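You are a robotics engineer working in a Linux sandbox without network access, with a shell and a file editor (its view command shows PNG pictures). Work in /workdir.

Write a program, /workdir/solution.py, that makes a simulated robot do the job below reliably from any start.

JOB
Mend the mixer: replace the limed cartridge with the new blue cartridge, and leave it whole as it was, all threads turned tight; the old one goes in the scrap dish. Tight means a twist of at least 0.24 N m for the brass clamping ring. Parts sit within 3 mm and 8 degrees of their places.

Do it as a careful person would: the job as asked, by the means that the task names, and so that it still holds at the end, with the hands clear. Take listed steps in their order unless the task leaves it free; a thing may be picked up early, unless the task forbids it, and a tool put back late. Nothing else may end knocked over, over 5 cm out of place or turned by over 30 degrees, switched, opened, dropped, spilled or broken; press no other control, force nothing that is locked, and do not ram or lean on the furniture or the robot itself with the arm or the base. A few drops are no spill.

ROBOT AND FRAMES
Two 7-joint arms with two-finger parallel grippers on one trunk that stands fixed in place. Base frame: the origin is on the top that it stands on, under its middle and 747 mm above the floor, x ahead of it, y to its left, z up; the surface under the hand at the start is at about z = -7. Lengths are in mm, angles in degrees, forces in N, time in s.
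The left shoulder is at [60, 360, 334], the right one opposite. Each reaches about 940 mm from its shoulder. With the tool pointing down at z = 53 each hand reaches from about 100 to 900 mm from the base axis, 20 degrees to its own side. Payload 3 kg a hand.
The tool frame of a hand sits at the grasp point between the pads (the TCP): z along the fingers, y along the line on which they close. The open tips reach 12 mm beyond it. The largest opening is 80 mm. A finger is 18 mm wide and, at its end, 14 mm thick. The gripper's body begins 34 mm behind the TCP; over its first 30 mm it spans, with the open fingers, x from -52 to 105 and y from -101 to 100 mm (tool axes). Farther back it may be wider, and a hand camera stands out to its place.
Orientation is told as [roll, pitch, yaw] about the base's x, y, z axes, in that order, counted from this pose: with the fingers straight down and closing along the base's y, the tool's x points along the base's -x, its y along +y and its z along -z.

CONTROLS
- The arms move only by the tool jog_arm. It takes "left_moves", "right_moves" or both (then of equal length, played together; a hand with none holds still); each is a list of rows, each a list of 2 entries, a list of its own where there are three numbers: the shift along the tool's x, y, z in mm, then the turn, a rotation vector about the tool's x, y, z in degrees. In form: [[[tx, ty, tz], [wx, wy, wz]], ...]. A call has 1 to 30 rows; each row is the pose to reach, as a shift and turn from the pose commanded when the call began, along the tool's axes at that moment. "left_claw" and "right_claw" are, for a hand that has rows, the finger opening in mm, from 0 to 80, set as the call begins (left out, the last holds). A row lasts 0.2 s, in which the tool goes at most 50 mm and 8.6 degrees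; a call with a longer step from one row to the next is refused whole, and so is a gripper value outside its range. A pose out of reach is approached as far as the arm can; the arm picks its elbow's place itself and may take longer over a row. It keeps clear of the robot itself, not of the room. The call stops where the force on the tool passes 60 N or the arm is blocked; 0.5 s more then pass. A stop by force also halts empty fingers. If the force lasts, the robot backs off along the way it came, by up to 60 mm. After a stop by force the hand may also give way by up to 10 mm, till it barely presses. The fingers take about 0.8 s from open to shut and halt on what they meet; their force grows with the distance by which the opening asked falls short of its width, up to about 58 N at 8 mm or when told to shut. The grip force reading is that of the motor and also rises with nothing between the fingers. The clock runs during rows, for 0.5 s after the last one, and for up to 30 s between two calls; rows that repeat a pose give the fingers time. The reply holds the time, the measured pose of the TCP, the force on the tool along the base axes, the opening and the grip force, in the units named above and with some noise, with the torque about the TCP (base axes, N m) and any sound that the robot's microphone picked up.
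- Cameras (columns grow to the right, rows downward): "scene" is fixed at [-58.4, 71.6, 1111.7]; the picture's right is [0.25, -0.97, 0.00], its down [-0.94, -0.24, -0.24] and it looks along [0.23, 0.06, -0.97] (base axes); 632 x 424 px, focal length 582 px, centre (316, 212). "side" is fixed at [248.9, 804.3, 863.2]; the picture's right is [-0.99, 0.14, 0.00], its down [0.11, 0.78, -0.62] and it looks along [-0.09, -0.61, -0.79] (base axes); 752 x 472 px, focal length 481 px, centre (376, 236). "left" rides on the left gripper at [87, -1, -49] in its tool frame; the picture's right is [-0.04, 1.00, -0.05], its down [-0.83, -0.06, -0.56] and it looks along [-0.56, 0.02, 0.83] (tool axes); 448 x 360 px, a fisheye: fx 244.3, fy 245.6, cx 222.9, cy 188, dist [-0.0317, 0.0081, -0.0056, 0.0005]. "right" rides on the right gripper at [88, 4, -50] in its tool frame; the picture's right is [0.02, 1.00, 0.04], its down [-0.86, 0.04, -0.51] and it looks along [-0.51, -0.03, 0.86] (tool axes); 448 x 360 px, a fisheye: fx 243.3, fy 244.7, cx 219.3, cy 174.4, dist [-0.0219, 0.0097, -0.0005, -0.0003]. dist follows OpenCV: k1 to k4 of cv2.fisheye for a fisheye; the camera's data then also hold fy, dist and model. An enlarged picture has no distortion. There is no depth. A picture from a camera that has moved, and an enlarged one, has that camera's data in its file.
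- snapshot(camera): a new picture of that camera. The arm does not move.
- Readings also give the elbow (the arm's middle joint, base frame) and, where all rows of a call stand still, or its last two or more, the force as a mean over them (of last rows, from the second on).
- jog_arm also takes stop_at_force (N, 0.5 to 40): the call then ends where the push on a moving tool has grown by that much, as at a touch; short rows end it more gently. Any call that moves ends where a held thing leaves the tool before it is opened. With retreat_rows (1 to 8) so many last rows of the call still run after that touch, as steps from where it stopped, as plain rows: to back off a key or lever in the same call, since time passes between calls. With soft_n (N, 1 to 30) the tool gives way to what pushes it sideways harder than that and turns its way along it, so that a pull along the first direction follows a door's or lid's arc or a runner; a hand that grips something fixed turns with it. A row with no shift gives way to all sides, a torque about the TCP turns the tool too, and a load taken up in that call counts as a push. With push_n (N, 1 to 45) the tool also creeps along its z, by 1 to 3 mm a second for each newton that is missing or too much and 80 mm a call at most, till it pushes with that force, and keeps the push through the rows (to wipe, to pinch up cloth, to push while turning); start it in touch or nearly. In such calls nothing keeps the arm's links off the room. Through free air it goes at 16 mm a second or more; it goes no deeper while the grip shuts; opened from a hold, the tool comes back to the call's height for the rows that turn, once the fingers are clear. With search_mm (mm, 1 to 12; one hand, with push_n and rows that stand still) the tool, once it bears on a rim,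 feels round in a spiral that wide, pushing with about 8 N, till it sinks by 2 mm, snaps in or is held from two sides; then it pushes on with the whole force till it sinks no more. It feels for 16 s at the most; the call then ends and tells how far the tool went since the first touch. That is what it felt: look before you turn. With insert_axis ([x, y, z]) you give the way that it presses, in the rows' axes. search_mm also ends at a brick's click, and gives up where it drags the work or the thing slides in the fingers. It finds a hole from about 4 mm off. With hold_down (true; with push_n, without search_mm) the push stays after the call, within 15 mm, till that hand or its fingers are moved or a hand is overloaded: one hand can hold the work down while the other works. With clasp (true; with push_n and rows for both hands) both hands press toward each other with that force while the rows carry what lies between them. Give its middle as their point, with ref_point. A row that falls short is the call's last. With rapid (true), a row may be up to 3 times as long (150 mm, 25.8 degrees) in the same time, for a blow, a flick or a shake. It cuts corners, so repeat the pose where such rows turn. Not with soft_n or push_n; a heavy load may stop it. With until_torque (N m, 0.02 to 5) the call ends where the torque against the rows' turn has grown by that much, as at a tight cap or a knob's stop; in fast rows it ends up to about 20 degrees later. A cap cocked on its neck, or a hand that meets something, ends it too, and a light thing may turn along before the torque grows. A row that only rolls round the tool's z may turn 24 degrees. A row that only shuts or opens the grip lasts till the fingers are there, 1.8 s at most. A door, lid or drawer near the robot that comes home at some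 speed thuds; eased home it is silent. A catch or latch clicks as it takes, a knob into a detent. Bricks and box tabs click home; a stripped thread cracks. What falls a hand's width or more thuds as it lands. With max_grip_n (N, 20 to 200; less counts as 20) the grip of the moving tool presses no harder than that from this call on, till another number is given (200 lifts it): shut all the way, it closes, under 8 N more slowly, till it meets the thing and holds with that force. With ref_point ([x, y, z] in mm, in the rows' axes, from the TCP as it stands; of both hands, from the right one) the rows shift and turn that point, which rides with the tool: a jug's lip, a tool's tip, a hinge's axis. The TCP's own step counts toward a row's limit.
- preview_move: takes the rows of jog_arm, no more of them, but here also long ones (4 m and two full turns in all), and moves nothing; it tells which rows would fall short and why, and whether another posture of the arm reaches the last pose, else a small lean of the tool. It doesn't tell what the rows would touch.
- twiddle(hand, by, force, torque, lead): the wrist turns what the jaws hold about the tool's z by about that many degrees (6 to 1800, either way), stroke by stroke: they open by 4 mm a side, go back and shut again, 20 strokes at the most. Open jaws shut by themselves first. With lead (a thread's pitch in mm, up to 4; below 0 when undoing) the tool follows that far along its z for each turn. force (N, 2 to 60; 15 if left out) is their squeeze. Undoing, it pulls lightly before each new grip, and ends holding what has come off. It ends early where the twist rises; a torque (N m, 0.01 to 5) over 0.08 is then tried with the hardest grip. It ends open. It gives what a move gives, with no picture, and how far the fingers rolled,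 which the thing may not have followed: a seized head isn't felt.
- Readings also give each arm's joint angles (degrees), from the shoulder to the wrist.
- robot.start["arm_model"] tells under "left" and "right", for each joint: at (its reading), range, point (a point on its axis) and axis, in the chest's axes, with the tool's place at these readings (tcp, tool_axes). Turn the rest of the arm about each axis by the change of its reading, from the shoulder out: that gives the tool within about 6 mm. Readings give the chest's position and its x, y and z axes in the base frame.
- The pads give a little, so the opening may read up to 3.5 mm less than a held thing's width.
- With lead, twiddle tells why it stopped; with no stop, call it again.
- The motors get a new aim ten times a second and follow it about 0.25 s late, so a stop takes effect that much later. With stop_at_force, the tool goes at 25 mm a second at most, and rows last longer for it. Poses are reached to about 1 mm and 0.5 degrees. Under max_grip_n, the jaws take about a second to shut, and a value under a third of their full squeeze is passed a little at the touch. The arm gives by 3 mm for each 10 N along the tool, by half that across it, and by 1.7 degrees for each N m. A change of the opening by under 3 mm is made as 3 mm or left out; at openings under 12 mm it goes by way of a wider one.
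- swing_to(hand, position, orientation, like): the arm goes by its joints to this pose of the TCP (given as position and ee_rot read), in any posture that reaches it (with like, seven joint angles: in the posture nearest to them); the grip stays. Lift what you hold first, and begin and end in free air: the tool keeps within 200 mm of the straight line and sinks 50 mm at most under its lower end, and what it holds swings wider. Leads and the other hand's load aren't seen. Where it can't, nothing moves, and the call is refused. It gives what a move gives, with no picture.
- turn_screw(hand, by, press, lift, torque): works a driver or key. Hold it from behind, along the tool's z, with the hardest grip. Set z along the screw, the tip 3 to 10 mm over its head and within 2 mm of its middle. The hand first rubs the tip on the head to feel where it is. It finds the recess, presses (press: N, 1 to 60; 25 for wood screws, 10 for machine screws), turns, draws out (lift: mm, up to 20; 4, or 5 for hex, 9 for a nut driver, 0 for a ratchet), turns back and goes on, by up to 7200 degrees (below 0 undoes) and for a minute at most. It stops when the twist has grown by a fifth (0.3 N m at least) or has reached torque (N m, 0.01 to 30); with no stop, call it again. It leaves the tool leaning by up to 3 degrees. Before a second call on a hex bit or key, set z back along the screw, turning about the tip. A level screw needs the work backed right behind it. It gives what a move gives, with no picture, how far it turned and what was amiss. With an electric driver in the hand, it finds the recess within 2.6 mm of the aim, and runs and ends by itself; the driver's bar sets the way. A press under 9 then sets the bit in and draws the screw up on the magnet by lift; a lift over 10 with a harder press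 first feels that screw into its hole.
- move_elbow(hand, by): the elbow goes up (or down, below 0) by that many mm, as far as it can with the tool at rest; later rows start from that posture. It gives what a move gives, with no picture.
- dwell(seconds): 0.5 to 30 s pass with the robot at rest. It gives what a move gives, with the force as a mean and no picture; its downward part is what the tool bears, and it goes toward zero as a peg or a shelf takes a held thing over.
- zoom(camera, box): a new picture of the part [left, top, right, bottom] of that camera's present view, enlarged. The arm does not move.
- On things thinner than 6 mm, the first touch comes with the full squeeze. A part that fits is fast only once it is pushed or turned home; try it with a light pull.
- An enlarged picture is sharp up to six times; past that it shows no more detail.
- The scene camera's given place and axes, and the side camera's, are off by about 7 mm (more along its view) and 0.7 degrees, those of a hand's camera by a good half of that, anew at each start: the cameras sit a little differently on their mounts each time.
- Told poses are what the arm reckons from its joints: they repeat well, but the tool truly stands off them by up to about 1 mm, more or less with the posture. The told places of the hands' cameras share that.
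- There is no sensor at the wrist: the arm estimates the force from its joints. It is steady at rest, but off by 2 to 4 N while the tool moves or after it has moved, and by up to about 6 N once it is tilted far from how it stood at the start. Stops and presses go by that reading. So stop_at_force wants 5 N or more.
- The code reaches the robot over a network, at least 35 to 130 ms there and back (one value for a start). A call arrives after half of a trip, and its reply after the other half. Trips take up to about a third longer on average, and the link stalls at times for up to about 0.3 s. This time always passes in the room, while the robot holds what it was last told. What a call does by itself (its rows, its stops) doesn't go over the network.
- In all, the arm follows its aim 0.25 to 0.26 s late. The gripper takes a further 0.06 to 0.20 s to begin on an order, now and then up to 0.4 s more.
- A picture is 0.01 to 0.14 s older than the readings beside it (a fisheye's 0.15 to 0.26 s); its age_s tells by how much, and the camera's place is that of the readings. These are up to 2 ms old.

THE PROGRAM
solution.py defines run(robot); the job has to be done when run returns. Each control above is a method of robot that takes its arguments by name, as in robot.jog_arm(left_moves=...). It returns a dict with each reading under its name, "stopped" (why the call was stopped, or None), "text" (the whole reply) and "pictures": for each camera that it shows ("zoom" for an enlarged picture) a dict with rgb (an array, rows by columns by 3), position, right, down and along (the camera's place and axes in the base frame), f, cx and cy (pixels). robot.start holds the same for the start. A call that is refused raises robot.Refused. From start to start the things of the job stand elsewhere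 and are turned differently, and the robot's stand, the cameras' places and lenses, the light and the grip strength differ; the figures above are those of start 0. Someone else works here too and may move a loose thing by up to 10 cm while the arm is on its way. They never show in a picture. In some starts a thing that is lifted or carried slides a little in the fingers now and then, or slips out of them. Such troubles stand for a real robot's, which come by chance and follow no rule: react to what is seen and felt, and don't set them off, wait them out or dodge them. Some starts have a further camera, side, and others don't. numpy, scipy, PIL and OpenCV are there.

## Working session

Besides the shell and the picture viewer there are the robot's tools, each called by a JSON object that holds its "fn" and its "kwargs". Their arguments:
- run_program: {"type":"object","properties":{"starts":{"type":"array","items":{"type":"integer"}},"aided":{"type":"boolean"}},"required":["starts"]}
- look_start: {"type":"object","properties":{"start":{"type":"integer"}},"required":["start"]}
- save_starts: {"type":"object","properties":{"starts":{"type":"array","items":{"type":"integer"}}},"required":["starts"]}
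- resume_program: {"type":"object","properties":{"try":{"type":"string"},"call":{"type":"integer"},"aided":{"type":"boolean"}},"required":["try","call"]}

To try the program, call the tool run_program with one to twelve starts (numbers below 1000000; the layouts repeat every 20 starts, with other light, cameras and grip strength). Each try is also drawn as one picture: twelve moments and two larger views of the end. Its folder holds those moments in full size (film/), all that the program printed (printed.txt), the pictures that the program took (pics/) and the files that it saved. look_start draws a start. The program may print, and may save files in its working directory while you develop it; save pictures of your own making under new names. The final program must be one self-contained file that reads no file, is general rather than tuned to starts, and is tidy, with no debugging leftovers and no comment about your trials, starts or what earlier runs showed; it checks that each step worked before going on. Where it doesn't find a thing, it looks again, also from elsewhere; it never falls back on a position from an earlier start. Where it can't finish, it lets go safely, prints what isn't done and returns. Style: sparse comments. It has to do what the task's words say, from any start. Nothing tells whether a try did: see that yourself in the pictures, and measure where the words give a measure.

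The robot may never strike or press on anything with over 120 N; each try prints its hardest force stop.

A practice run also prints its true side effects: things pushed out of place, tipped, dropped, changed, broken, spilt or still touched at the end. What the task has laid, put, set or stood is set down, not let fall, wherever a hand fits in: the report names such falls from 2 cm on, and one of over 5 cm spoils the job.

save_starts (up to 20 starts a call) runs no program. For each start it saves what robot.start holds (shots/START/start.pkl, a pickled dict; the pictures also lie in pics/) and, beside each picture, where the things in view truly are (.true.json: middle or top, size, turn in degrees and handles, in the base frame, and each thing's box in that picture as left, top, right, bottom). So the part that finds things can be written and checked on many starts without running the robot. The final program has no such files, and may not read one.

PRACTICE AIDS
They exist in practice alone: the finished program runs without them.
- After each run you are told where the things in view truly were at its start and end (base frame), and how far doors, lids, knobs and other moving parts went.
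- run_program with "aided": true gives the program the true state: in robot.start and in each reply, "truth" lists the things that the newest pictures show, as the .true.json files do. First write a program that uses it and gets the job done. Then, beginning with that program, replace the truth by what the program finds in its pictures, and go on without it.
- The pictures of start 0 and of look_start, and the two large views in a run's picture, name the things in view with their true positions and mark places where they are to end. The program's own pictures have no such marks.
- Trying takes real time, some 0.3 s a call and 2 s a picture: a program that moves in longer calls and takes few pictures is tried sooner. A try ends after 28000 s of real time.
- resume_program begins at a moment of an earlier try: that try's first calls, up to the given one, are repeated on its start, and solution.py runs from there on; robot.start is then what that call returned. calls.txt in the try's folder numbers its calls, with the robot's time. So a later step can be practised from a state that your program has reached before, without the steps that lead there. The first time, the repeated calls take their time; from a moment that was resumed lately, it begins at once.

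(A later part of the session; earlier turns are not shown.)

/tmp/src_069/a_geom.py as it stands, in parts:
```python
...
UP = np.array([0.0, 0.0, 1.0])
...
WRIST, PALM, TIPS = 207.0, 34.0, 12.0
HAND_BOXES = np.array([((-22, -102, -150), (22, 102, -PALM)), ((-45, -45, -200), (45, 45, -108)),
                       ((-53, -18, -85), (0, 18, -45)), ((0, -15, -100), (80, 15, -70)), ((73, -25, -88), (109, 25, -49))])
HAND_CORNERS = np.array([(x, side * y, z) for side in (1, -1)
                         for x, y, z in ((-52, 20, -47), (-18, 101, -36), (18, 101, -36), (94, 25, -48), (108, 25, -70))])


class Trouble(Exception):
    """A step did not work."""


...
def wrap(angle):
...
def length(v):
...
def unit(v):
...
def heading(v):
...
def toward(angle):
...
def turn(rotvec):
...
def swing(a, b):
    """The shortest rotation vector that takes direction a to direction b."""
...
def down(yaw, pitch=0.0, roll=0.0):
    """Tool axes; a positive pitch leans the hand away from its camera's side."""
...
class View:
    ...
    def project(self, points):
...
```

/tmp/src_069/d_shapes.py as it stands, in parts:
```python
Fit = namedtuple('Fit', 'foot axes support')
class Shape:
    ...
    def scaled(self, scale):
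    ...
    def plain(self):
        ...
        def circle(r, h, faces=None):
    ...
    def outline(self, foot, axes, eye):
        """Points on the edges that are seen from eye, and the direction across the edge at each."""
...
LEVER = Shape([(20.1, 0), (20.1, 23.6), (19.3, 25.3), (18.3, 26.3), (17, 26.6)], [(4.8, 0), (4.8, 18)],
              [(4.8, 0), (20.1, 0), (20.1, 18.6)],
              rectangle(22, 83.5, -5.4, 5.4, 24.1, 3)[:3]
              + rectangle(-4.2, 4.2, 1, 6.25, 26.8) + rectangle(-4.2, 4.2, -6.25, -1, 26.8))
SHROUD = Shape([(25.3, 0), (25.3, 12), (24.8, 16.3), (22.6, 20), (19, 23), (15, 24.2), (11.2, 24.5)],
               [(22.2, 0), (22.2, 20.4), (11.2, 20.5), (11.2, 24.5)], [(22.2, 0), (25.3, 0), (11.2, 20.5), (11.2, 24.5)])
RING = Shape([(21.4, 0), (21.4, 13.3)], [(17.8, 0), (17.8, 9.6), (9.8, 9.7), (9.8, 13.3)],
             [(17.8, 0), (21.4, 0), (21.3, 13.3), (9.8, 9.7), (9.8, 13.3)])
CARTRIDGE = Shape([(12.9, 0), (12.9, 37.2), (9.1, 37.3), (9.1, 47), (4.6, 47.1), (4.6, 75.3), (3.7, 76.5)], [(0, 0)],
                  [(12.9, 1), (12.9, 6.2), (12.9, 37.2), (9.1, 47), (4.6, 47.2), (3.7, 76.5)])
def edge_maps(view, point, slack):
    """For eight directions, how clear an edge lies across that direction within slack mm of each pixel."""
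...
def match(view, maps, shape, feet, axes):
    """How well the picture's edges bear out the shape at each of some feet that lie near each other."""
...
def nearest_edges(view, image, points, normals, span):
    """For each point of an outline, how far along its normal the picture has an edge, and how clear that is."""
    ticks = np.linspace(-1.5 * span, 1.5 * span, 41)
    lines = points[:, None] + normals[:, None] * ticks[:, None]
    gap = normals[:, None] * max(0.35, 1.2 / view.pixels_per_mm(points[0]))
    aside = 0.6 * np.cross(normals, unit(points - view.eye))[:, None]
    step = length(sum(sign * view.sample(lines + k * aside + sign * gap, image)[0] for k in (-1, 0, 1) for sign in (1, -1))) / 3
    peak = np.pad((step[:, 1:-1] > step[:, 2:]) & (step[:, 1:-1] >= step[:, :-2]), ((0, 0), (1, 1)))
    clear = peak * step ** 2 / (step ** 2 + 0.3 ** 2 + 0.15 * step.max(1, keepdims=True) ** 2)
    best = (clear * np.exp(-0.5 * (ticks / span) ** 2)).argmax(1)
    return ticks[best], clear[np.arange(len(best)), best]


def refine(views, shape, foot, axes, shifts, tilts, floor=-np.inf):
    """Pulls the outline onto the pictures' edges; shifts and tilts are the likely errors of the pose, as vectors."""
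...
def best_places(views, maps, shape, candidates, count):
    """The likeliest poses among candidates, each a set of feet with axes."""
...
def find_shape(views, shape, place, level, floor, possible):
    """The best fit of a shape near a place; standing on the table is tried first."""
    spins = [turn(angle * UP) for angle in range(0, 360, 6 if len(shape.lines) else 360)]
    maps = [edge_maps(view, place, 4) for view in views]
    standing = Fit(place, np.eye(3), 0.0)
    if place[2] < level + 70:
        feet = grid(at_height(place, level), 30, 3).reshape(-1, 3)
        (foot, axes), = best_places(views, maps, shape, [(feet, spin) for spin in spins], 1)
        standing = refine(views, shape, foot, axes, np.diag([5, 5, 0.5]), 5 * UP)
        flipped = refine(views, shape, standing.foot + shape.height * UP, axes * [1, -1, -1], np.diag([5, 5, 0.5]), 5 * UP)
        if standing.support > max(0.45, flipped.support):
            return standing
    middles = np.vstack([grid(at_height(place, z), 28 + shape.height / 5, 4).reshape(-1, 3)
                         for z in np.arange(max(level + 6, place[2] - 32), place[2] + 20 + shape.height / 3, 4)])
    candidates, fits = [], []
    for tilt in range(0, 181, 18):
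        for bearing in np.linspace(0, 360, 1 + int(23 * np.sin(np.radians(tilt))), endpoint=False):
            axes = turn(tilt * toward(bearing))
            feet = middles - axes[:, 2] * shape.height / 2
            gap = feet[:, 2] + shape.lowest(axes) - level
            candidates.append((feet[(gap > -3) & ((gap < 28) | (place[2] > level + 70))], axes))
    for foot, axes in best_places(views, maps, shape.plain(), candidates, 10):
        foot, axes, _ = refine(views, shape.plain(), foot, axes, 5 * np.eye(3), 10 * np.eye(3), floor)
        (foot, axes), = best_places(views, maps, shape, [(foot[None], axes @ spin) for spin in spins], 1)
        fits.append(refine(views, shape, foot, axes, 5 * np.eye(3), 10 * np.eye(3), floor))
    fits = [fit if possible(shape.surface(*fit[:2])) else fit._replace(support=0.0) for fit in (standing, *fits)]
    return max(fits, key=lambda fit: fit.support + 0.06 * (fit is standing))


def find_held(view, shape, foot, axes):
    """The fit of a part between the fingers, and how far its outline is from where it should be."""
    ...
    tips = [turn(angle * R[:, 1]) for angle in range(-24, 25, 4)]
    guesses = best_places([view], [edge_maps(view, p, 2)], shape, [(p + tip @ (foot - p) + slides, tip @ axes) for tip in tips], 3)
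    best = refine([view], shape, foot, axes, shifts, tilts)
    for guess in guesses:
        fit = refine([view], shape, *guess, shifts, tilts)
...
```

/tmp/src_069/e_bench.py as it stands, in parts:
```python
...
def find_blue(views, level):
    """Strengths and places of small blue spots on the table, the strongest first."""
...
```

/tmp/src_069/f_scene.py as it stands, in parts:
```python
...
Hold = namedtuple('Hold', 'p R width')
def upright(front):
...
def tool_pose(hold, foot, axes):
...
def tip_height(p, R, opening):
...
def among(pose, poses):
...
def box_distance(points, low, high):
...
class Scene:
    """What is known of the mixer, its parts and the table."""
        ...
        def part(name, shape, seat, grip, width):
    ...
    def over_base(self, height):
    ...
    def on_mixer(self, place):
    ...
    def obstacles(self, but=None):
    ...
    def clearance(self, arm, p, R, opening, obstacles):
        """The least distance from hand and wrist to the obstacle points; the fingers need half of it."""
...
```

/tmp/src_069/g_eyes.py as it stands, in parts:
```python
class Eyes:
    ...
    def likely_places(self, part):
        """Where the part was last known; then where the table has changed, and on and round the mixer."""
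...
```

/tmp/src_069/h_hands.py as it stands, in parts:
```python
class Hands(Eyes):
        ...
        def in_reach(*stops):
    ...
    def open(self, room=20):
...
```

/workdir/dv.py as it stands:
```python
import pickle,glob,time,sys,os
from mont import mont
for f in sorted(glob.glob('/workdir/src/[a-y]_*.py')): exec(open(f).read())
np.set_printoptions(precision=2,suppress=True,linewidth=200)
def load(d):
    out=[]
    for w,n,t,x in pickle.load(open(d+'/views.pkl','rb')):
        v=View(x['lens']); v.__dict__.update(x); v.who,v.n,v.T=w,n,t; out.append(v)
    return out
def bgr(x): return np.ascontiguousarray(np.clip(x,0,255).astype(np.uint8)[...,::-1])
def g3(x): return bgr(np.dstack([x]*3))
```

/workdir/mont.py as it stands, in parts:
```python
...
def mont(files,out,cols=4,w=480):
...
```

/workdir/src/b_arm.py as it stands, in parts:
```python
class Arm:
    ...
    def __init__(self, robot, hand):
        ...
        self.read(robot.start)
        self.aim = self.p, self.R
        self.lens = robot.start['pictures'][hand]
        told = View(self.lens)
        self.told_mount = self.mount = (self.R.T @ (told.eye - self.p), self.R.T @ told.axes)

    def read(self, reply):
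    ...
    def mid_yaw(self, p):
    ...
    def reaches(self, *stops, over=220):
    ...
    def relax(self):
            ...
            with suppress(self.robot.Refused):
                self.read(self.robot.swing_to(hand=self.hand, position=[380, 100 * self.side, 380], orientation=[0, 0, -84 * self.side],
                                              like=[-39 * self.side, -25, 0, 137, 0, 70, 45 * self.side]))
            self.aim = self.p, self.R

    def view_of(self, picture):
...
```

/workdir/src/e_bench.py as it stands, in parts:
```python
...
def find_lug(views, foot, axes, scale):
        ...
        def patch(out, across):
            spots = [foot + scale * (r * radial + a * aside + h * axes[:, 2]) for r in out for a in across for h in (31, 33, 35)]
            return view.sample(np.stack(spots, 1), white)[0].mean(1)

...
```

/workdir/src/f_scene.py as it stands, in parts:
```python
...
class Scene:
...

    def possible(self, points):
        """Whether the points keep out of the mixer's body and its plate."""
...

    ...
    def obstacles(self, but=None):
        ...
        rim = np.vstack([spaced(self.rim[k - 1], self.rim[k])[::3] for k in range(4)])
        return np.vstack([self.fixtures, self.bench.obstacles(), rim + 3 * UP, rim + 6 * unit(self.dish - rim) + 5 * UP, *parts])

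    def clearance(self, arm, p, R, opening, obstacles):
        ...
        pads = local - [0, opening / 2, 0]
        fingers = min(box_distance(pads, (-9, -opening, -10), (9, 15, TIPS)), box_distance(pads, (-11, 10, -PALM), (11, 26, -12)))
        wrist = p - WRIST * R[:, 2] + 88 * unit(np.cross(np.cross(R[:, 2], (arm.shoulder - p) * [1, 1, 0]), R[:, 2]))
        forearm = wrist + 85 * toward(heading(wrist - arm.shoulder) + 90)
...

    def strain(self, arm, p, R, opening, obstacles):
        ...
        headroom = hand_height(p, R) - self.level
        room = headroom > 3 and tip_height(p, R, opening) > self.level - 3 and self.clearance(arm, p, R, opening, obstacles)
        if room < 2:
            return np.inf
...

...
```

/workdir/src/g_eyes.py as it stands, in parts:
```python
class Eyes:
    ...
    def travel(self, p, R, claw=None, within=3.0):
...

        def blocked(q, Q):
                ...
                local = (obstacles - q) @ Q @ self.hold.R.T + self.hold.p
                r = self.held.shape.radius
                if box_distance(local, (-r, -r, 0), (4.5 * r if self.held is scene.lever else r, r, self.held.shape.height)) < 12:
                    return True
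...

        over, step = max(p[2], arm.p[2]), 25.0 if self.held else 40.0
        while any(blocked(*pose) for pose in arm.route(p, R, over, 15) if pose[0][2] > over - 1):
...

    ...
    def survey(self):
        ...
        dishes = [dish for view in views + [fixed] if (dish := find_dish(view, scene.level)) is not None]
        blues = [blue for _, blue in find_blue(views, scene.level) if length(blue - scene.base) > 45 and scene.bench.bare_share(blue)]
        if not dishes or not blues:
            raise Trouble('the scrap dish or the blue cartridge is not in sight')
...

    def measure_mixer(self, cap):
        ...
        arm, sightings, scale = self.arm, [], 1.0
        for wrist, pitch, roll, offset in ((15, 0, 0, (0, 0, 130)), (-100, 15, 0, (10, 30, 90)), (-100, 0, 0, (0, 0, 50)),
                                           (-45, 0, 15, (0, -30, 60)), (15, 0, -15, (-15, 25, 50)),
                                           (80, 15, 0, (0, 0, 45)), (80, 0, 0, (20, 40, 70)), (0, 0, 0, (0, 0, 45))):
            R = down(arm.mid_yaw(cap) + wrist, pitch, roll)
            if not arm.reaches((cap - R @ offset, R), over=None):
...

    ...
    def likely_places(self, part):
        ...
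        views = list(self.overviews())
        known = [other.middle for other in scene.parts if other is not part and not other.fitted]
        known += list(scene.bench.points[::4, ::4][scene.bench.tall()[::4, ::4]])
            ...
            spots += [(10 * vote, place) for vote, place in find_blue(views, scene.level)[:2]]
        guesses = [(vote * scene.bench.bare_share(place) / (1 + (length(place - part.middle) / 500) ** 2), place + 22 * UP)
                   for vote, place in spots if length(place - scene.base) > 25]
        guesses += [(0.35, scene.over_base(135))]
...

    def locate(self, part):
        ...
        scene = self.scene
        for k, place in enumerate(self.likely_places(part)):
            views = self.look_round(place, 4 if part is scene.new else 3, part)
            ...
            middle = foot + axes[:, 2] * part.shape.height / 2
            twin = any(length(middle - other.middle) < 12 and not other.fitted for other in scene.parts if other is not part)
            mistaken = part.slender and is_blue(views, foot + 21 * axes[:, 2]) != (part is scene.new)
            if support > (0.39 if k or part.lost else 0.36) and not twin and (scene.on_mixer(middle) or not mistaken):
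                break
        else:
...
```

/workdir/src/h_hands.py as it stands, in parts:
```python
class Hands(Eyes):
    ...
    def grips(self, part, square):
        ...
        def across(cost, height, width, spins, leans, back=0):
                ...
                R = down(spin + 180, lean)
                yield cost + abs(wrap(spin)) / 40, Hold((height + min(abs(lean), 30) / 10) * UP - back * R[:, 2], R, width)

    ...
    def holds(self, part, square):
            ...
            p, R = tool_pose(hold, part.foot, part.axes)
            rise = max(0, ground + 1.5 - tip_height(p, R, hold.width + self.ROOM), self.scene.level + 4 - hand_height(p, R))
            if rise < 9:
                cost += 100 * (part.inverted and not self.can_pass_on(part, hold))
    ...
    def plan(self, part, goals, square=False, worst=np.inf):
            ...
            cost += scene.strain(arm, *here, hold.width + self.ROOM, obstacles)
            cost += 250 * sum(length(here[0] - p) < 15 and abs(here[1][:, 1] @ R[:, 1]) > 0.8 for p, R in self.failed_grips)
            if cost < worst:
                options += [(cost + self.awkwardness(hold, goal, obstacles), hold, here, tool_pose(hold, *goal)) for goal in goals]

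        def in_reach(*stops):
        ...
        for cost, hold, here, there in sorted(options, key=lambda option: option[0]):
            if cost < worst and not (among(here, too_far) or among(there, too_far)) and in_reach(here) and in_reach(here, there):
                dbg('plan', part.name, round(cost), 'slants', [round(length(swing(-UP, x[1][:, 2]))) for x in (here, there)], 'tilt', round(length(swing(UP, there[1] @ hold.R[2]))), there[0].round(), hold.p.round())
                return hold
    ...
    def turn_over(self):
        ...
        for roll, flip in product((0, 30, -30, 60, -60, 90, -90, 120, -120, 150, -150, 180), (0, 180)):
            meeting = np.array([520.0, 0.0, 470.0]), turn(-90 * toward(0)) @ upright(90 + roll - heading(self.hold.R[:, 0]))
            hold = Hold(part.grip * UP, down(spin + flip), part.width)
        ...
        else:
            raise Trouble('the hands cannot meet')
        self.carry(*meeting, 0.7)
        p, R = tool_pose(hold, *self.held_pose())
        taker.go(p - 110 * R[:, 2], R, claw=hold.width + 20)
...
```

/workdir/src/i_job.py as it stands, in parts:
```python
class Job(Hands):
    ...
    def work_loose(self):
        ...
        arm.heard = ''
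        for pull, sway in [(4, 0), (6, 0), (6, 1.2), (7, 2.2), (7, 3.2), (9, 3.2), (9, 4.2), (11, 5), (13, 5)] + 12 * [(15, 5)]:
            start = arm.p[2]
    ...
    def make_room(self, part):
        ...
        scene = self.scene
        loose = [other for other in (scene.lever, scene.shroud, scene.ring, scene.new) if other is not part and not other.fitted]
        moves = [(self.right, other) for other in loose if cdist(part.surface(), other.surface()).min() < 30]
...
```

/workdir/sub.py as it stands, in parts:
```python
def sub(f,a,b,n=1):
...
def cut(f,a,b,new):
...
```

```bash
cd /workdir && cat > t43.py <<'EOF'
from sc import *
import re
NM={'lever':'mixer lever','shroud':'chrome shroud','ring':'brass clamping ring','limed cartridge':'limed cartridge','blue cartridge':'blue cartridge'}
SH={'lever':LEVER,'shroud':SHROUD,'ring':RING,'limed cartridge':CARTRIDGE,'blue cartridge':CARTRIDGE}
def events(d):
    L=open(d+'/log.txt').read().splitlines(); cap=None; call=0; last=0; out=[]
    for l in L:
        if re.match(r'\d',l): call=int(l.split()[0])
        m=re.match(r'#### cap \[(.*)\] (\S+) (\S+)',l)
        if m: cap=[float(x) for x in m.expand(r'\1 \2 \3').split()]
        m=re.match(r'#### locate (.*?) \[(.*?)\] \[(.*?)\] \[.*\] (\S+)',l)
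        if m: out.append(dict(name=m[1],foot=np.array(m[2].split(),float),axis=np.array(m[3].split(),float),support=float(m[4]),call=call,first=last,cap=cap)); last=call
    return out
if __name__=='__main__':
    rows=[]
    for d in sorted(glob.glob('runs/0[5-9]*')):
        if not os.path.exists(d+'/views.pkl'): continue
        V=None
        for e in events(d):
            V=V or load(d)
            vs=[v for v in V if v.who.startswith('look_round') and e['first']<v.n<=e['call']][-4:]
            if not vs or NM[e['name']] not in vs[-1].T: continue
            t=vs[-1].T[NM[e['name']]]; s=e['cap'][4]; mid=e['foot']+unit(e['axis'])*SH[e['name']].height*s/2
            err=length(mid-t['centre']); ok= abs(err-33*s)<6 if e['name']=='lever' else err<6
            tilt=np.degrees(np.arccos(np.clip(unit(e['axis'])[2],-1,1)))
            rows.append(dict(e,run=d[5:],ok=ok,err=err,tilt=tilt,ttilt=t['tilt'],centre=t['centre'],dist=[round(length(v.eye-mid)) for v in vs]))
    pickle.dump(rows,open('/tmp/loc.pkl','wb'))
    for n in NM:
        for ok in (True,False):
            S=[r['support'] for r in rows if r['name']==n and r['ok']==ok]
            print(n,ok,len(S),np.percentile(S,[0,2,10,25,50,75,90,98,100]))
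    for r in rows:
        if r['ok'] and r['support']<0.40 or not r['ok'] and r['support']>0.33: print(r['run'],r['call'],r['name'],r['ok'],r['support'],round(r['err']),round(r['tilt']),r['ttilt'],r['foot'].round(),r['dist'])
EOF
time python3 t43.py; cat t36.py
```

```text
lever True 198 [0.18 0.32 0.43 0.47 0.49 0.52 0.54 0.56 0.58]
lever False 133 [0.   0.   0.   0.   0.17 0.24 0.28 0.3  0.32]
shroud True 139 [0.39 0.41 0.44 0.49 0.53 0.57 0.61 0.64 0.68]
shroud False 12 [0.   0.   0.   0.07 0.2  0.63 0.64 0.65 0.65]
ring True 156 [0.38 0.44 0.5  0.54 0.57 0.6  0.62 0.65 0.66]
ring False 28 [0.   0.   0.09 0.26 0.28 0.34 0.36 0.51 0.52]
limed cartridge True 180 [0.34 0.39 0.44 0.47 0.51 0.56 0.58 0.62 0.65]
limed cartridge False 83 [0.   0.   0.   0.   0.2  0.25 0.33 0.51 0.59]
blue cartridge True 209 [0.32 0.39 0.46 0.5  0.55 0.58 0.61 0.64 0.65]
blue cartridge False 62 [0.   0.   0.   0.   0.21 0.28 0.49 0.69 0.75]
053_start43 79 shroud True 0.39 1 0 0 [468. -25.  -2.] [232, 244, 240]
053_start43 233 blue cartridge True 0.39 2 0 0 [260. -35.  -3.] [240, 240, 240, 239]
053_start54 342 lever True 0.36 32 0 0 [415.  70.  -6.] [240, 240, 240]
054_start64 211 blue cartridge False 0.4 142 147 90 [298. 217. 125.] [261, 270, 267, 274]
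054_start64 231 blue cartridge False 0.6 151 167 90 [303. 217. 114.] [244, 259, 267, 251]
054_start64 316 blue cartridge False 0.49 145 167 90 [303. 216. 112.] [238, 238, 245, 243]
054_start69 257 blue cartridge False 0.4 185 19 90 [295. -72.  55.] [269, 271, 266, 270]
054_start69 278 blue cartridge False 0.72 187 174 90 [279. -79. 111.] [248, 256, 250, 257]
054_start69 301 blue cartridge False 0.75 185 180 90 [280. -80. 111.] [237, 239, 239, 241]
054_start70 492 lever True 0.29 29 18 0 [ 400. -258.    5.] [216, 238, 241]
054_start71 144 ring False 0.34 123 79 180 [357. -41.  14.] [229, 235, 214]
054_start71 159 ring False 0.34 192 96 180 [ 348. -159.   15.] [252, 245, 236]
054_start71 169 ring False 0.34 226 58 180 [ 280. -125.   14.] [248, 245, 234]
054_start71 180 ring False 0.35 121 66 180 [ 392. -103.    8.] [243, 251, 239]
054_start73 100 shroud False 0.6 45 180 95 [442.  85.  23.] [244, 252, 244]
054_start73 220 limed cartridge False 0.49 167 79 0 [238.   9.  14.] [240, 232, 243]
054_start73 234 limed cartridge False 0.49 167 79 0 [238.   9.  14.] [240, 240, 239]
054_start73 247 limed cartridge False 0.44 168 84 0 [238.   9.  16.] [241, 241, 242]
056_start74 70 lever True 0.35 28 180 180 [418. 132.  25.] [235, 262, 266]
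056_start74 165 lever True 0.2 29 0 180 [405.  64.  -4.] [259, 258, 232]
056_start74 380 lever True 0.18 30 0 180 [400.  62.  -4.] [263, 244, 237]
056_start74 716 lever True 0.25 30 50 180 [410.  61.  12.] [252, 249, 220]
056_start76 330 limed cartridge True 0.35 2 84 90 [ 149. -124.   10.] [256, 246, 240]
056_start77 390 ring False 0.5 93 180 180 [ 555. -160.   12.] [255, 253, 252]
058_start74 846 blue cartridge True 0.32 3 108 90 [210.   9.  20.] [243, 246, 249, 250]
058_start77 683 ring False 0.52 214 180 0 [361. -15.  13.] [255, 254, 251]
059_start77 398 limed cartridge False 0.5 258 90 80 [434. -62.  12.] [253, 248, 248]
059_start77 447 limed cartridge False 0.53 165 90 80 [ 355. -267.   12.] [242, 241, 241]
059_start77 493 limed cartridge False 0.48 60 90 81 [ 220. -172.   16.] [242, 231, 245]
059_start77 542 blue cartridge False 0.48 60 78 90 [ 258. -164.   15.] [227, 247, 250, 226]
059_start77 578 blue cartridge False 0.5 201 90 90 [ 416. -232.   12.] [240, 239, 240, 240]
059_start77 610 blue cartridge False 0.58 202 0 90 [ 384. -251.    0.] [240, 240, 240, 240]
059_start77 705 blue cartridge False 0.44 141 90 90 [ 352. -133.   11.] [252, 250, 249, 249]
059_start77 746 blue cartridge False 0.59 203 0 90 [ 385. -250.   -0.] [239, 239, 239, 240]
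060_start78 177 shroud False 0.64 25 180 147 [ 277. -341.   21.] [256, 243, 255]
060_start79 219 shroud False 0.63 41 180 180 [208.  -6.  18.] [255, 246, 250]
060_start80 455 limed cartridge True 0.34 2 90 90 [61. 52.  4.] [246, 263, 405]
060_start80 636 limed cartridge True 0.38 2 90 90 [61. 52.  4.] [255, 240, 265]
060_start81 214 shroud False 0.64 8 180 161 [339.  82.  17.] [250, 245, 251]
060_start81 235 shroud False 0.65 7 180 161 [339.  82.  17.] [239, 239, 240]
060_start81 507 limed cartridge False 0.59 372 0 90 [323. 131.  -5.] [233, 221, 239]
060_start84 573 limed cartridge False 0.34 38 84 90 [244. 130.   9.] [247, 227, 268]
061_start91 193 blue cartridge True 0.37 1 0 0 [163. -99.  -4.] [239, 239, 238, 239]
063_start100 382 lever True 0.32 33 0 0 [ 287. -145.   -6.] [263, 228, 252]
064_start110 111 lever True 0.39 30 0 0 [ 413. -249.   -6.] [266, 238, 248]
066_start116 325 blue cartridge True 0.38 2 90 90 [208. 254.   9.] [257, 247, 242, 255]
066_start122 202 ring False 0.35 495 90 20 [ 118. -262.   24.] [235, 249, 384]
067_start132 221 ring True 0.38 1 0 0 [ 420. -169.   -9.] [240, 239, 239]
069_start109 223 blue cartridge True 0.39 2 0 0 [332.  13.  -2.] [241, 240, 237, 238]
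071_start141 157 ring False 0.38 122 67 14 [250. 219.  11.] [238, 245, 245]
071_start143 200 blue cartridge True 0.38 2 0 0 [343.  16.  -2.] [242, 239, 241, 239]
071_start143 395 limed cartridge True 0.38 3 0 0 [ 209. -178.    1.] [241, 241, 241]
from dv import *
V=load('runs/'+sys.argv[1]); ns=[int(a) for a in sys.argv[2:]]
mont([bgr(v.rgb) for v in V if v.n in ns],'/tmp/m.png',3,480)
real	0m4.024s
user	0m1.382s
sys	0m2.525s
```

```bash
cd /workdir && cat > t44.py <<'EOF'
from t43 import *
def get(run,call):
    d='runs/'+run; V=load(d); e=[e for e in events(d) if e['call']==call][0]
    vs=[v for v in V if v.who.startswith('look_round') and e['first']<v.n<=e['call']][-4:]
    return e,vs,Scene(np.array(e['cap'][:3]),*e['cap'][3:],(A(-1),A(1)))
def draw(v,shape,foot,axes):
    im=bgr(v.rgb); pts,_=shape.outline(foot,axes,v.eye)
    for u in v.project(pts): cv2.circle(im,tuple(np.round(u).astype(int)),1,(0,255,0),-1)
    return im
if __name__=='__main__':
    ims=[]
    for a in sys.argv[1:]:
        run,call=a.split(':'); e,vs,sc=get(run,int(call)); shape=SH[e['name']].scaled(sc.scale)
        f=find_shape(vs,shape,e['foot']+unit(e['axis'])*shape.height/2,sc.level,-np.inf,sc.possible)
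        print(a,f.foot,round(f.support,2),'single',[(round(g.support,2),(g.foot-f.foot).round(1).tolist()) for g in (refine([v],shape,f.foot,f.axes,1.5*np.eye(3),np.eye(3)) for v in vs)],vs[0].rgb.shape)
        ims+=[draw(v,shape,*f[:2]) for v in vs]+[0*bgr(vs[0].rgb)]*(4-len(vs))
    mont(ims,'/tmp/m.png',4,420)
EOF
python3 t44.py 071_start143:200 061_start91:193 063_start100:382 053_start54:342
```

```text
071_start143:200 [342.87  15.73  -2.3 ] 0.37 single [(0.67, [-0.9, 0.6, 0.1]), (0.69, [-1.1, -0.7, -0.5]), (0.65, [1.3, 1.0, -1.2]), (0.69, [0.1, -0.6, -0.6])] (448, 448, 3)
061_start91:193 [163.18 -99.04  -4.01] 0.37 single [(0.7, [0.4, -1.3, -0.2]), (0.67, [-0.7, 0.0, -0.7]), (0.67, [0.6, 0.7, -0.9]), (0.68, [1.1, -0.4, -0.8])] (448, 448, 3)
063_start100:382 [ 288.82 -146.44   -7.24] 0.49 single [(0.57, [0.9, 0.1, -0.3]), (0.6, [-0.2, 0.5, -1.7]), (0.55, [0.4, -0.7, -1.4])] (448, 448, 3)
053_start54:342 [414.88  70.63  -6.03] 0.37 single [(0.57, [-1.1, 0.4, -1.0]), (0.48, [1.0, 0.2, -0.4]), (0.52, [0.5, -2.1, -1.2])] (448, 448, 3)
```

View /tmp/m.png

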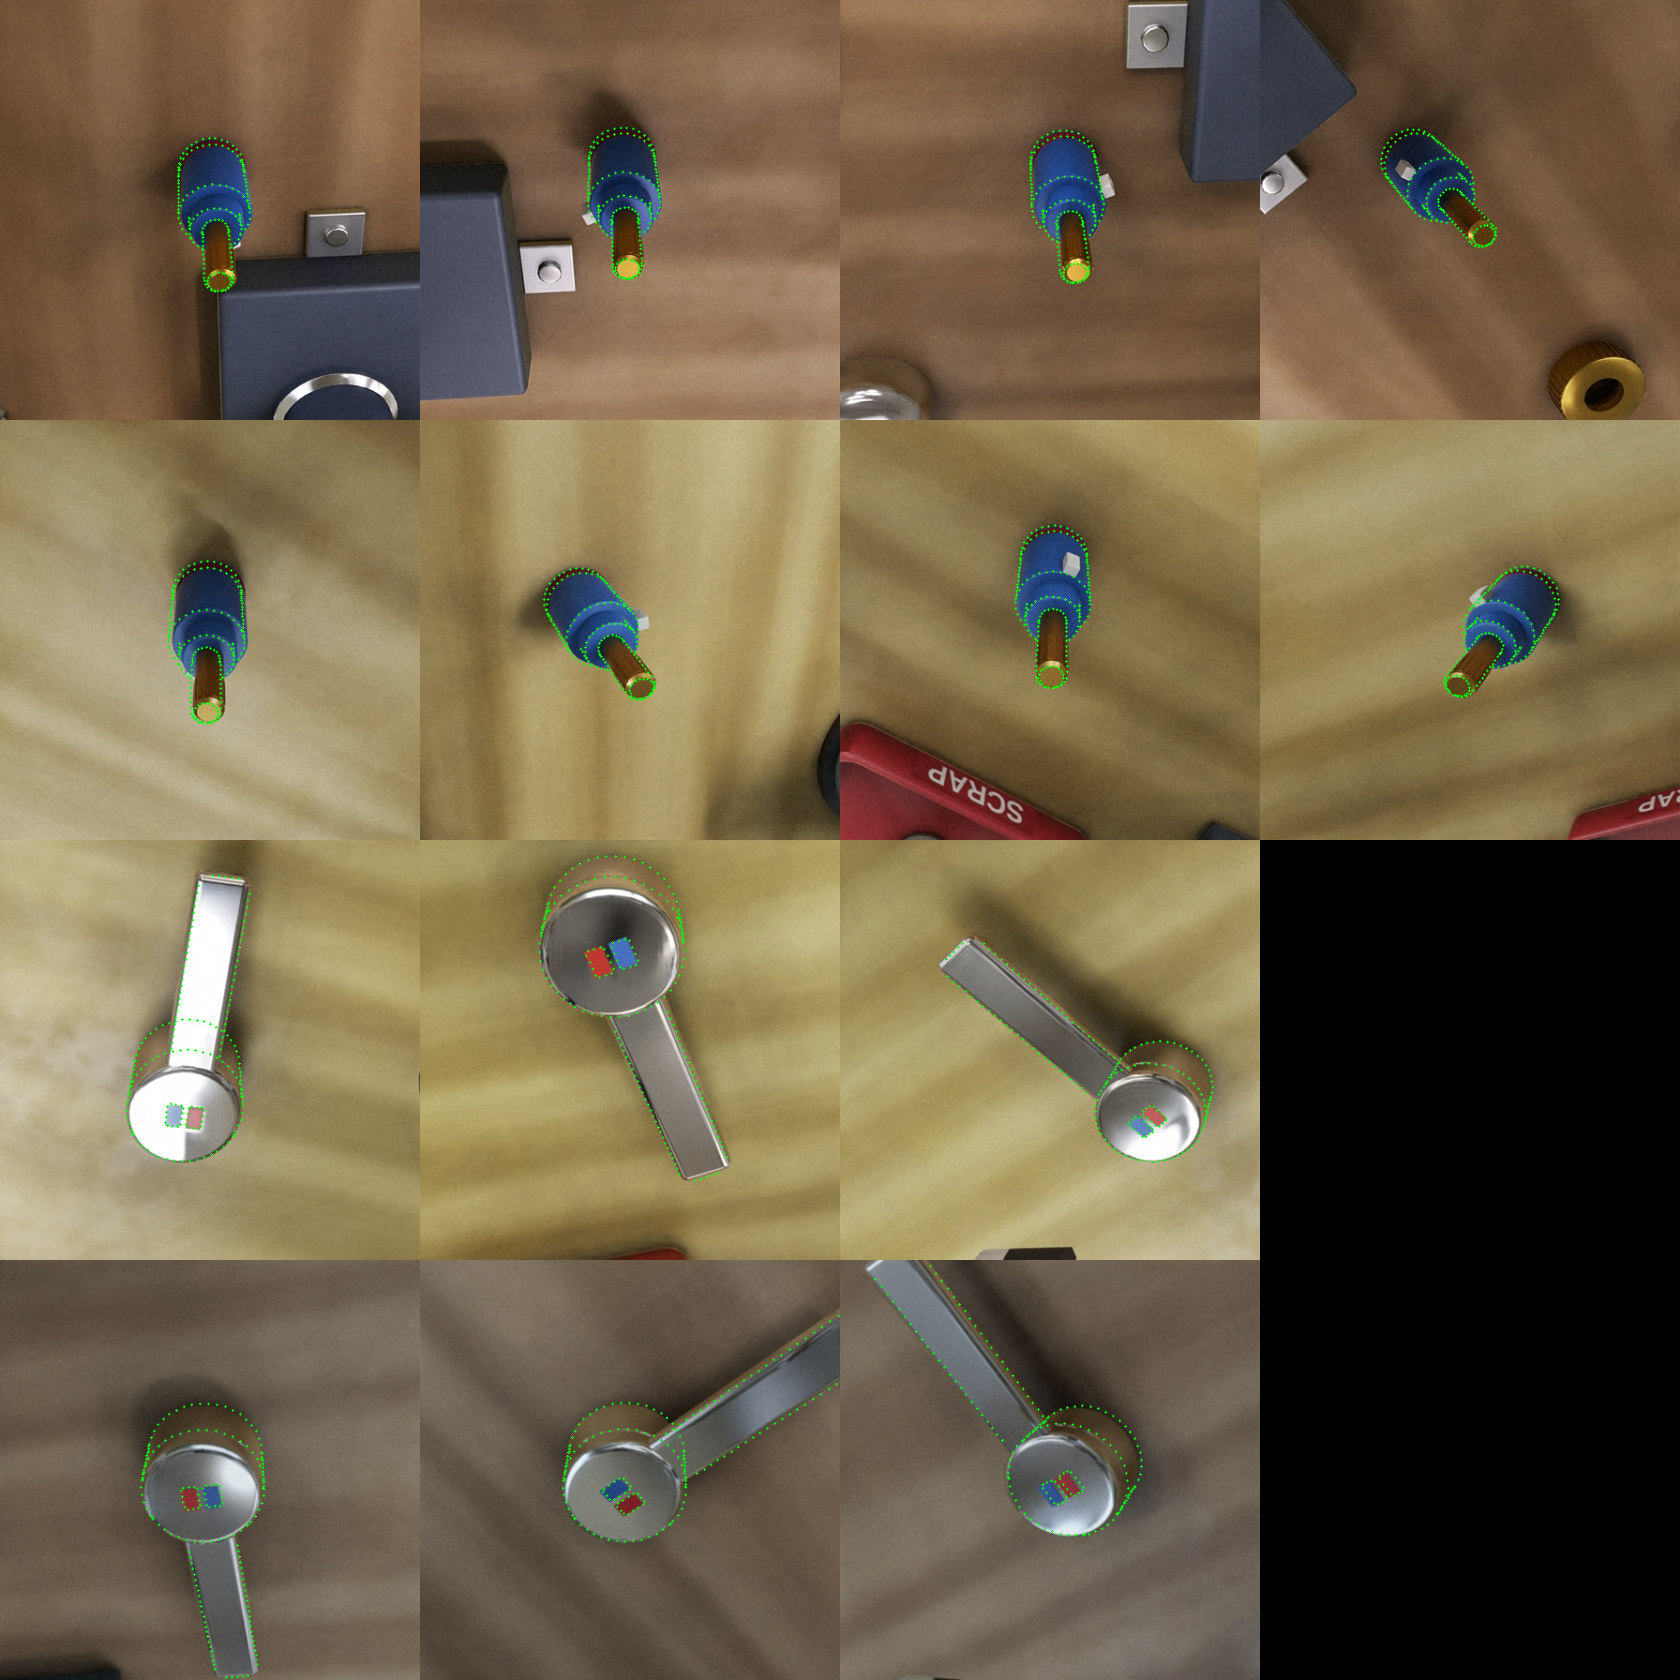

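```bash
cd /workdir && nproc; cat > t45.py <<'EOF'
import os; os.environ['OMP_NUM_THREADS']=os.environ['OPENBLAS_NUM_THREADS']='1'
from t43 import *
from multiprocessing import Pool
cv2.setNumThreads(1)
R=[r for r in pickle.load(open('/tmp/loc.pkl','rb')) if r['support']>0.2 and not (r['ok'] and r['support']>0.53)]
def one(run):
    V=load('runs/'+run); out=[]
    for e in R:
        if e['run']!=run: continue
        vs=[v for v in V if v.who.startswith('look_round') and e['first']<v.n<=e['call']][-4:]
        sc=Scene(np.array(e['cap'][:3]),*e['cap'][3:],(A(-1),A(1))); shape=SH[e['name']].scaled(sc.scale)
        foot,axes=e['foot'],turn(swing(UP,unit(e['axis']))); mid=foot+axes[:,2]*shape.height/2
        floor=sc.over_base(sc.NECK_TOP)[2] if sc.on_mixer(mid) and 'cart' in e['name'] else -np.inf
        stand=e['tilt']<1 and foot[2]<sc.level+3
        free=(np.diag([5,5,.5]),5*UP) if stand else (5*np.eye(3),10*np.eye(3))
        if e['name']=='lever':
            if not stand: foot,axes,_=refine(vs,shape.plain(),foot,axes,*free)
            (foot,axes),=best_places(vs,[edge_maps(v,mid,4) for v in vs],shape,[(foot[None],axes@turn(a*UP)) for a in range(0,360,6)],1)
        f=refine(vs,shape,foot,axes,*free,floor)
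        e['joint']=f.support; e['onmix']=sc.on_mixer(mid)
        for key,s in (('s1',1.0),('s02',0.15)):
            e[key]=np.mean([refine([v],shape,f.foot,f.axes,s*v.axes.T[:2],(),floor).support for v in vs])
        out.append(e)
    return out
O=sum(Pool(4).map(one,sorted({r['run'] for r in R}),1),[]); pickle.dump(O,open('/tmp/loc2.pkl','wb'))
EOF
time python3 t45.py; cat > t46.py <<'EOF'
import pickle,numpy as np
np.set_printoptions(precision=2,suppress=True,linewidth=200)
O=pickle.load(open('/tmp/loc2.pkl','rb'))
for o in O:
    o['ok']=o['ok'] and abs(o['tilt']-o['ttilt'])<25
for n in ('lever','shroud','ring','cartridge'):
    for key in ('joint','s02','s1'):
        T=sorted(o[key] for o in O if n in o['name'] and o['ok']); F=sorted(o[key] for o in O if n in o['name'] and not o['ok'] and o['support']<0.43)
        print(n,key,'true',len(T),np.array(T[:8]),'false',len(F),np.array(F[-8:]))
EOF
python3 t46.py
```

```text
2
lever joint true 174 [0.3  0.35 0.37 0.38 0.4  0.41 0.41 0.41] false 49 [0.29 0.29 0.3  0.3  0.3  0.3  0.31 0.32]
lever s02 true 174 [0.3  0.37 0.4  0.41 0.43 0.43 0.44 0.44] false 49 [0.3  0.3  0.3  0.3  0.3  0.31 0.32 0.39]
lever s1 true 174 [0.3  0.4  0.41 0.42 0.43 0.44 0.45 0.45] false 49 [0.3  0.3  0.31 0.31 0.31 0.32 0.33 0.39]
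shroud joint true 76 [0.4  0.4  0.41 0.41 0.41 0.42 0.42 0.42] false 1 [0.22]
shroud s02 true 76 [0.44 0.45 0.45 0.46 0.46 0.46 0.48 0.48] false 1 [0.23]
shroud s1 true 76 [0.44 0.47 0.49 0.5  0.5  0.5  0.51 0.51] false 1 [0.22]
ring joint true 36 [0.4  0.4  0.42 0.44 0.46 0.46 0.47 0.47] false 20 [0.29 0.29 0.29 0.32 0.34 0.35 0.35 0.38]
ring s02 true 36 [0.45 0.45 0.46 0.5  0.51 0.51 0.52 0.52] false 20 [0.3  0.3  0.31 0.34 0.34 0.35 0.36 0.38]
ring s1 true 36 [0.48 0.49 0.51 0.51 0.52 0.54 0.54 0.54] false 20 [0.3  0.31 0.32 0.34 0.35 0.38 0.39 0.39]
cartridge joint true 207 [0.32 0.34 0.35 0.36 0.37 0.38 0.38 0.39] false 55 [0.3  0.31 0.31 0.33 0.34 0.34 0.39 0.4 ]
cartridge s02 true 207 [0.33 0.33 0.36 0.38 0.42 0.44 0.44 0.44] false 55 [0.31 0.32 0.33 0.34 0.34 0.39 0.39 0.4 ]
cartridge s1 true 207 [0.34 0.35 0.37 0.41 0.43 0.44 0.45 0.45] false 55 [0.33 0.33 0.34 0.35 0.37 0.42 0.43 0.54]
real	2m32.206s
user	4m53.749s
sys	0m6.741s
```

```bash
cd /workdir && cat >> t46.py <<'EOF'
for o in O:
    if (o['ok'] and o['s1']<0.45) or (not o['ok'] and o['s1']>0.36 and o['support']<0.43): print(o['run'],o['call'],o['name'],o['ok'],o['support'],'%.2f %.2f'%(o['joint'],o['s1']),round(o['err']),round(o['tilt']),o['ttilt'],o['foot'].round(),o['dist'])
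EOF
python3 t46.py | tail -n +13
```

```text
053_start43 389 lever True 0.43 0.35 0.40 31 0 0 [ 416. -100.   -2.] [239, 239, 240]
053_start44 299 lever True 0.44 0.44 0.45 33 0 0 [420.  85.  -4.] [239, 240, 240]
054_start62 447 shroud True 0.41 0.41 0.44 1 0 0 [429. 187. -10.] [240, 242, 239]
054_start64 211 blue cartridge False 0.4 0.40 0.42 142 147 90 [298. 217. 125.] [261, 270, 267, 274]
054_start65 212 limed cartridge True 0.43 0.43 0.43 1 90 90 [295.  74.  37.] [213, 241, 240]
054_start69 257 blue cartridge False 0.4 0.39 0.43 185 19 90 [295. -72.  55.] [269, 271, 266, 270]
054_start70 492 lever True 0.29 0.30 0.30 29 18 0 [ 400. -258.    5.] [216, 238, 241]
054_start71 180 ring False 0.35 0.35 0.39 121 66 180 [ 392. -103.    8.] [243, 251, 239]
054_start71 285 ring False 0.32 0.32 0.39 225 90 180 [ 294. -158.   36.] [209, 223, 252]
056_start74 458 lever True 0.45 0.44 0.43 32 180 180 [399.  31.  20.] [248, 248, 250]
056_start76 330 limed cartridge True 0.35 0.35 0.37 2 84 90 [ 149. -124.   10.] [256, 246, 240]
056_start76 367 limed cartridge True 0.41 0.42 0.45 3 90 90 [ 149. -122.   13.] [234, 256, 243]
058_start74 846 blue cartridge True 0.32 0.32 0.35 3 108 90 [210.   9.  20.] [243, 246, 249, 250]
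058_start77 1049 limed cartridge True 0.44 0.44 0.45 1 90 90 [237. -55.  12.] [240, 239, 240]
060_start79 1109 blue cartridge False 0.26 0.33 0.54 9 0 0 [360.  -6.  11.] [216, 200, 235, 204]
060_start80 68 lever True 0.41 0.41 0.45 36 180 180 [ 484. -267.   20.] [240, 243, 258]
060_start80 455 limed cartridge True 0.34 0.34 0.34 2 90 90 [61. 52.  4.] [246, 263, 405]
060_start80 636 limed cartridge True 0.38 0.38 0.41 2 90 90 [61. 52.  4.] [255, 240, 265]
060_start80 718 limed cartridge False 0.29 0.31 0.37 115 141 90 [168.  53.  75.] [239, 224, 239]
060_start82 91 lever True 0.4 0.40 0.42 35 180 180 [ 351. -240.   17.] [240, 239, 239]
060_start85 354 limed cartridge True 0.4 0.40 0.44 2 90 90 [467. 234.  13.] [252, 253, 238]
064_start110 80 lever True 0.45 0.38 0.41 30 0 0 [ 411. -175.   -5.] [240, 240, 241]
064_start110 111 lever True 0.39 0.43 0.44 30 0 0 [ 413. -249.   -6.] [266, 238, 248]
064_start112 460 lever False 0.29 0.30 0.39 749 127 0 [ 114. -251.   15.] [250, 252, 263]
067_start132 322 lever True 0.41 0.41 0.45 31 0 0 [315. 215.  -9.] [241, 241, 241]
071_start141 157 ring False 0.38 0.38 0.38 122 67 14 [250. 219.  11.] [238, 245, 245]
```

```bash
cd /workdir && cat > /tmp/p.py <<'EOF'
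import sys; sys.path.insert(0,'/workdir')
from sub import *
sub('d_shapes.py',"    return max(fits, key=lambda fit: fit.support + 0.06 * (fit is standing))\n","""    foot, axes, support = max(fits, key=lambda fit: fit.support + 0.06 * (fit is standing))
    # The views disagree by a millimetre or so, so each one judges the fit by itself.
    supports = [refine([view], shape, foot, axes, view.axes.T[:2], (), floor).support for view in views]
    return Fit(foot, axes, np.mean(supports) if support else 0.0)
""")
sub('g_eyes.py',"""            twin = any(length(middle - other.middle) < 12 and not other.fitted for other in scene.parts if other is not part)
""","""            twin = any(length(middle - other.middle) < 12 for other in scene.loose(but=part))
""")
sub('g_eyes.py',"""            if support > (0.39 if k or part.lost else 0.36) and not twin and (scene.on_mixer(middle) or not mistaken):
""","""            expected = length(middle - part.middle) < 12 and not part.lost
            if support > (0.34 if expected else 0.4) and not twin and (scene.on_mixer(middle) or not mistaken):
""")
sub('g_eyes.py',"for k, place in enumerate(self.likely_places(part)):","for place in self.likely_places(part):")
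sub('g_eyes.py',"known = [other.middle for other in scene.parts if other is not part and not other.fitted]","known = [other.middle for other in scene.loose(but=part)]")
sub('f_scene.py',"    def possible(self, points):","""    def loose(self, but):
        return [part for part in self.parts if part is not but and not part.fitted]

    def possible(self, points):""")
sub('i_job.py',"loose = [other for other in (scene.lever, scene.shroud, scene.ring, scene.new) if other is not part and not other.fitted]","loose = [other for other in scene.loose(but=part) if other is not scene.old]")
cut('a_geom.py',"HAND_BOXES =","\n\nclass Trouble","""HAND_BOXES = np.array([((-22, -102, -150), (22, 102, -PALM)), ((-45, -45, -200), (45, 45, -108)),
                       ((-53, -18, -85), (0, 18, -45)), ((0, -15, -100), (80, 15, -70)),
                       ((73, -25, -88), (109, 25, -49))])
HAND_CORNERS = np.array([(x, side * y, z) for side in (1, -1) for x, y, z in
                         ((-52, 20, -47), (-18, 101, -36), (18, 101, -36), (94, 25, -48), (108, 25, -70))])
""")
cut('b_arm.py',"                self.read(self.robot.swing_to(","            self.aim = self.p, self.R\n\n    def view_of","""                self.read(self.robot.swing_to(hand=self.hand, position=[380, 100 * self.side, 380],
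                                              orientation=[0, 0, -84 * self.side],
                                              like=[-39 * self.side, -25, 0, 137, 0, 70, 45 * self.side]))
""")
sub('d_shapes.py',"(11.2, 20.5), (11.2, 24.5)], [(22.2, 0), (25.3, 0)","(11.2, 20.5), (11.2, 24.5)],\n               [(22.2, 0), (25.3, 0)")
sub('d_shapes.py',"image)[0] for k in (-1, 0, 1) for sign in (1, -1))) / 3","image)[0]\n                      for k in (-1, 0, 1) for sign in (1, -1))) / 3")
sub('d_shapes.py',"""        standing = refine(views, shape, foot, axes, np.diag([5, 5, 0.5]), 5 * UP)
""","""        freedom = np.diag([5, 5, 0.5]), 5 * UP
        standing = refine(views, shape, foot, axes, *freedom)
""")
sub('d_shapes.py',"axes * [1, -1, -1], np.diag([5, 5, 0.5]), 5 * UP)","axes * [1, -1, -1], *freedom)")
sub('d_shapes.py',"    guesses = best_places([view], [edge_maps(view, p, 2)], shape, [(p + tip @ (foot - p) + slides, tip @ axes) for tip in tips], 3)\n","    candidates = [(p + tip @ (foot - p) + slides, tip @ axes) for tip in tips]\n")
sub('d_shapes.py',"for guess in guesses:","for guess in best_places([view], [edge_maps(view, p, 2)], shape, candidates, 3):")
sub('e_bench.py',"h * axes[:, 2]) for r in out for a in across for h in (31, 33, 35)]","h * axes[:, 2])\n                     for r in out for a in across for h in (31, 33, 35)]")
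sub('f_scene.py',"        return np.vstack([self.fixtures, self.bench.obstacles(), rim + 3 * UP, rim + 6 * unit(self.dish - rim) + 5 * UP, *parts])","        dish = rim + 3 * UP, rim + 6 * unit(self.dish - rim) + 5 * UP\n        return np.vstack([self.fixtures, self.bench.obstacles(), *dish, *parts])")
sub('f_scene.py',"(9, 15, TIPS)), box_distance","(9, 15, TIPS)),\n                      box_distance")
sub('f_scene.py',"""        room = headroom > 3 and tip_height(p, R, opening) > self.level - 3 and self.clearance(arm, p, R, opening, obstacles)
""","""        if headroom < 3 or tip_height(p, R, opening) < self.level - 3:
            return np.inf
        room = self.clearance(arm, p, R, opening, obstacles)
""")
cut('g_eyes.py',"                r = self.held.shape.radius\n","        over, step =","""                r, height = self.held.shape.radius, self.held.shape.height
                if box_distance(local, (-r, -r, 0), (4.5 * r if self.held is scene.lever else r, r, height)) < 12:
                    return True
            room = scene.clearance(arm, q, Q, max(claw or 0, arm.width), obstacles)
            return room < 15 or length(obstacles - q).min() < 35

""")
sub('g_eyes.py',"find_blue(views, scene.level) if length(blue","find_blue(views, scene.level)\n                 if length(blue")
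cut('g_eyes.py',"        for wrist, pitch, roll, offset in (","            R = down(arm.mid_yaw(cap) + wrist","""        stances = [(15, 0, 0, (0, 0, 130)), (-100, 15, 0, (10, 30, 90)), (-100, 0, 0, (0, 0, 50)),
                   (-45, 0, 15, (0, -30, 60)), (15, 0, -15, (-15, 25, 50)), (80, 15, 0, (0, 0, 45)),
                   (80, 0, 0, (20, 40, 70)), (0, 0, 0, (0, 0, 45))]
        for wrist, pitch, roll, offset in stances:
""")
sub('g_eyes.py',"""/ 500) ** 2), place + 22 * UP)
                   for vote""","""/ 500) ** 2),
                    place + 22 * UP) for vote""")
sub('h_hands.py',"                yield cost + abs(wrap(spin)) / 40, Hold((height + min(abs(lean), 30) / 10) * UP - back * R[:, 2], R, width)","                point = (height + min(abs(lean), 30) / 10) * UP - back * R[:, 2]\n                yield cost + abs(wrap(spin)) / 40, Hold(point, R, width)")
sub('h_hands.py',"hold.width + self.ROOM), self.scene.level + 4","hold.width + self.ROOM),\n                       self.scene.level + 4")
sub('h_hands.py',"> 0.8 for p, R in self.failed_grips)","> 0.8\n                              for p, R in self.failed_grips)")
sub('h_hands.py',"tool_pose(hold, *goal)) for goal in goals]","tool_pose(hold, *goal))\n                            for goal in goals]")
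sub('h_hands.py',"            if cost < worst and not (among(here, too_far) or among(there, too_far)) and in_reach(here) and in_reach(here, there):\n","            if cost >= worst or among(here, too_far) or among(there, too_far):\n                continue\n            if in_reach(here) and in_reach(here, there):\n")
cut('h_hands.py',"            meeting = np.array([520.0","                break\n        else:\n            raise Trouble('the hands cannot","""            axes = turn(-90 * toward(0)) @ upright(90 + roll - heading(self.hold.R[:, 0]))
            meeting, hold = (np.array([520.0, 0.0, 470.0]), axes), Hold(part.grip * UP, down(spin + flip), part.width)
            if (giver.reaches(tool_pose(self.hold, *meeting), over=470)
                    and taker.reaches(tool_pose(hold, *meeting), over=None)):
""")
sub('i_job.py',"        for pull, sway in [(4, 0), (6, 0), (6, 1.2), (7, 2.2), (7, 3.2), (9, 3.2), (9, 4.2), (11, 5), (13, 5)] + 12 * [(15, 5)]:","        gentle = [(4, 0), (6, 0), (6, 1.2), (7, 2.2), (7, 3.2), (9, 3.2), (9, 4.2), (11, 5), (13, 5)]\n        for pull, sway in gentle + 12 * [(15, 5)]:")
EOF
python3 /tmp/p.py && python3 final.py && sh b.sh
```

```text
1644 lines; longest 120 ; over 120: 0
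```

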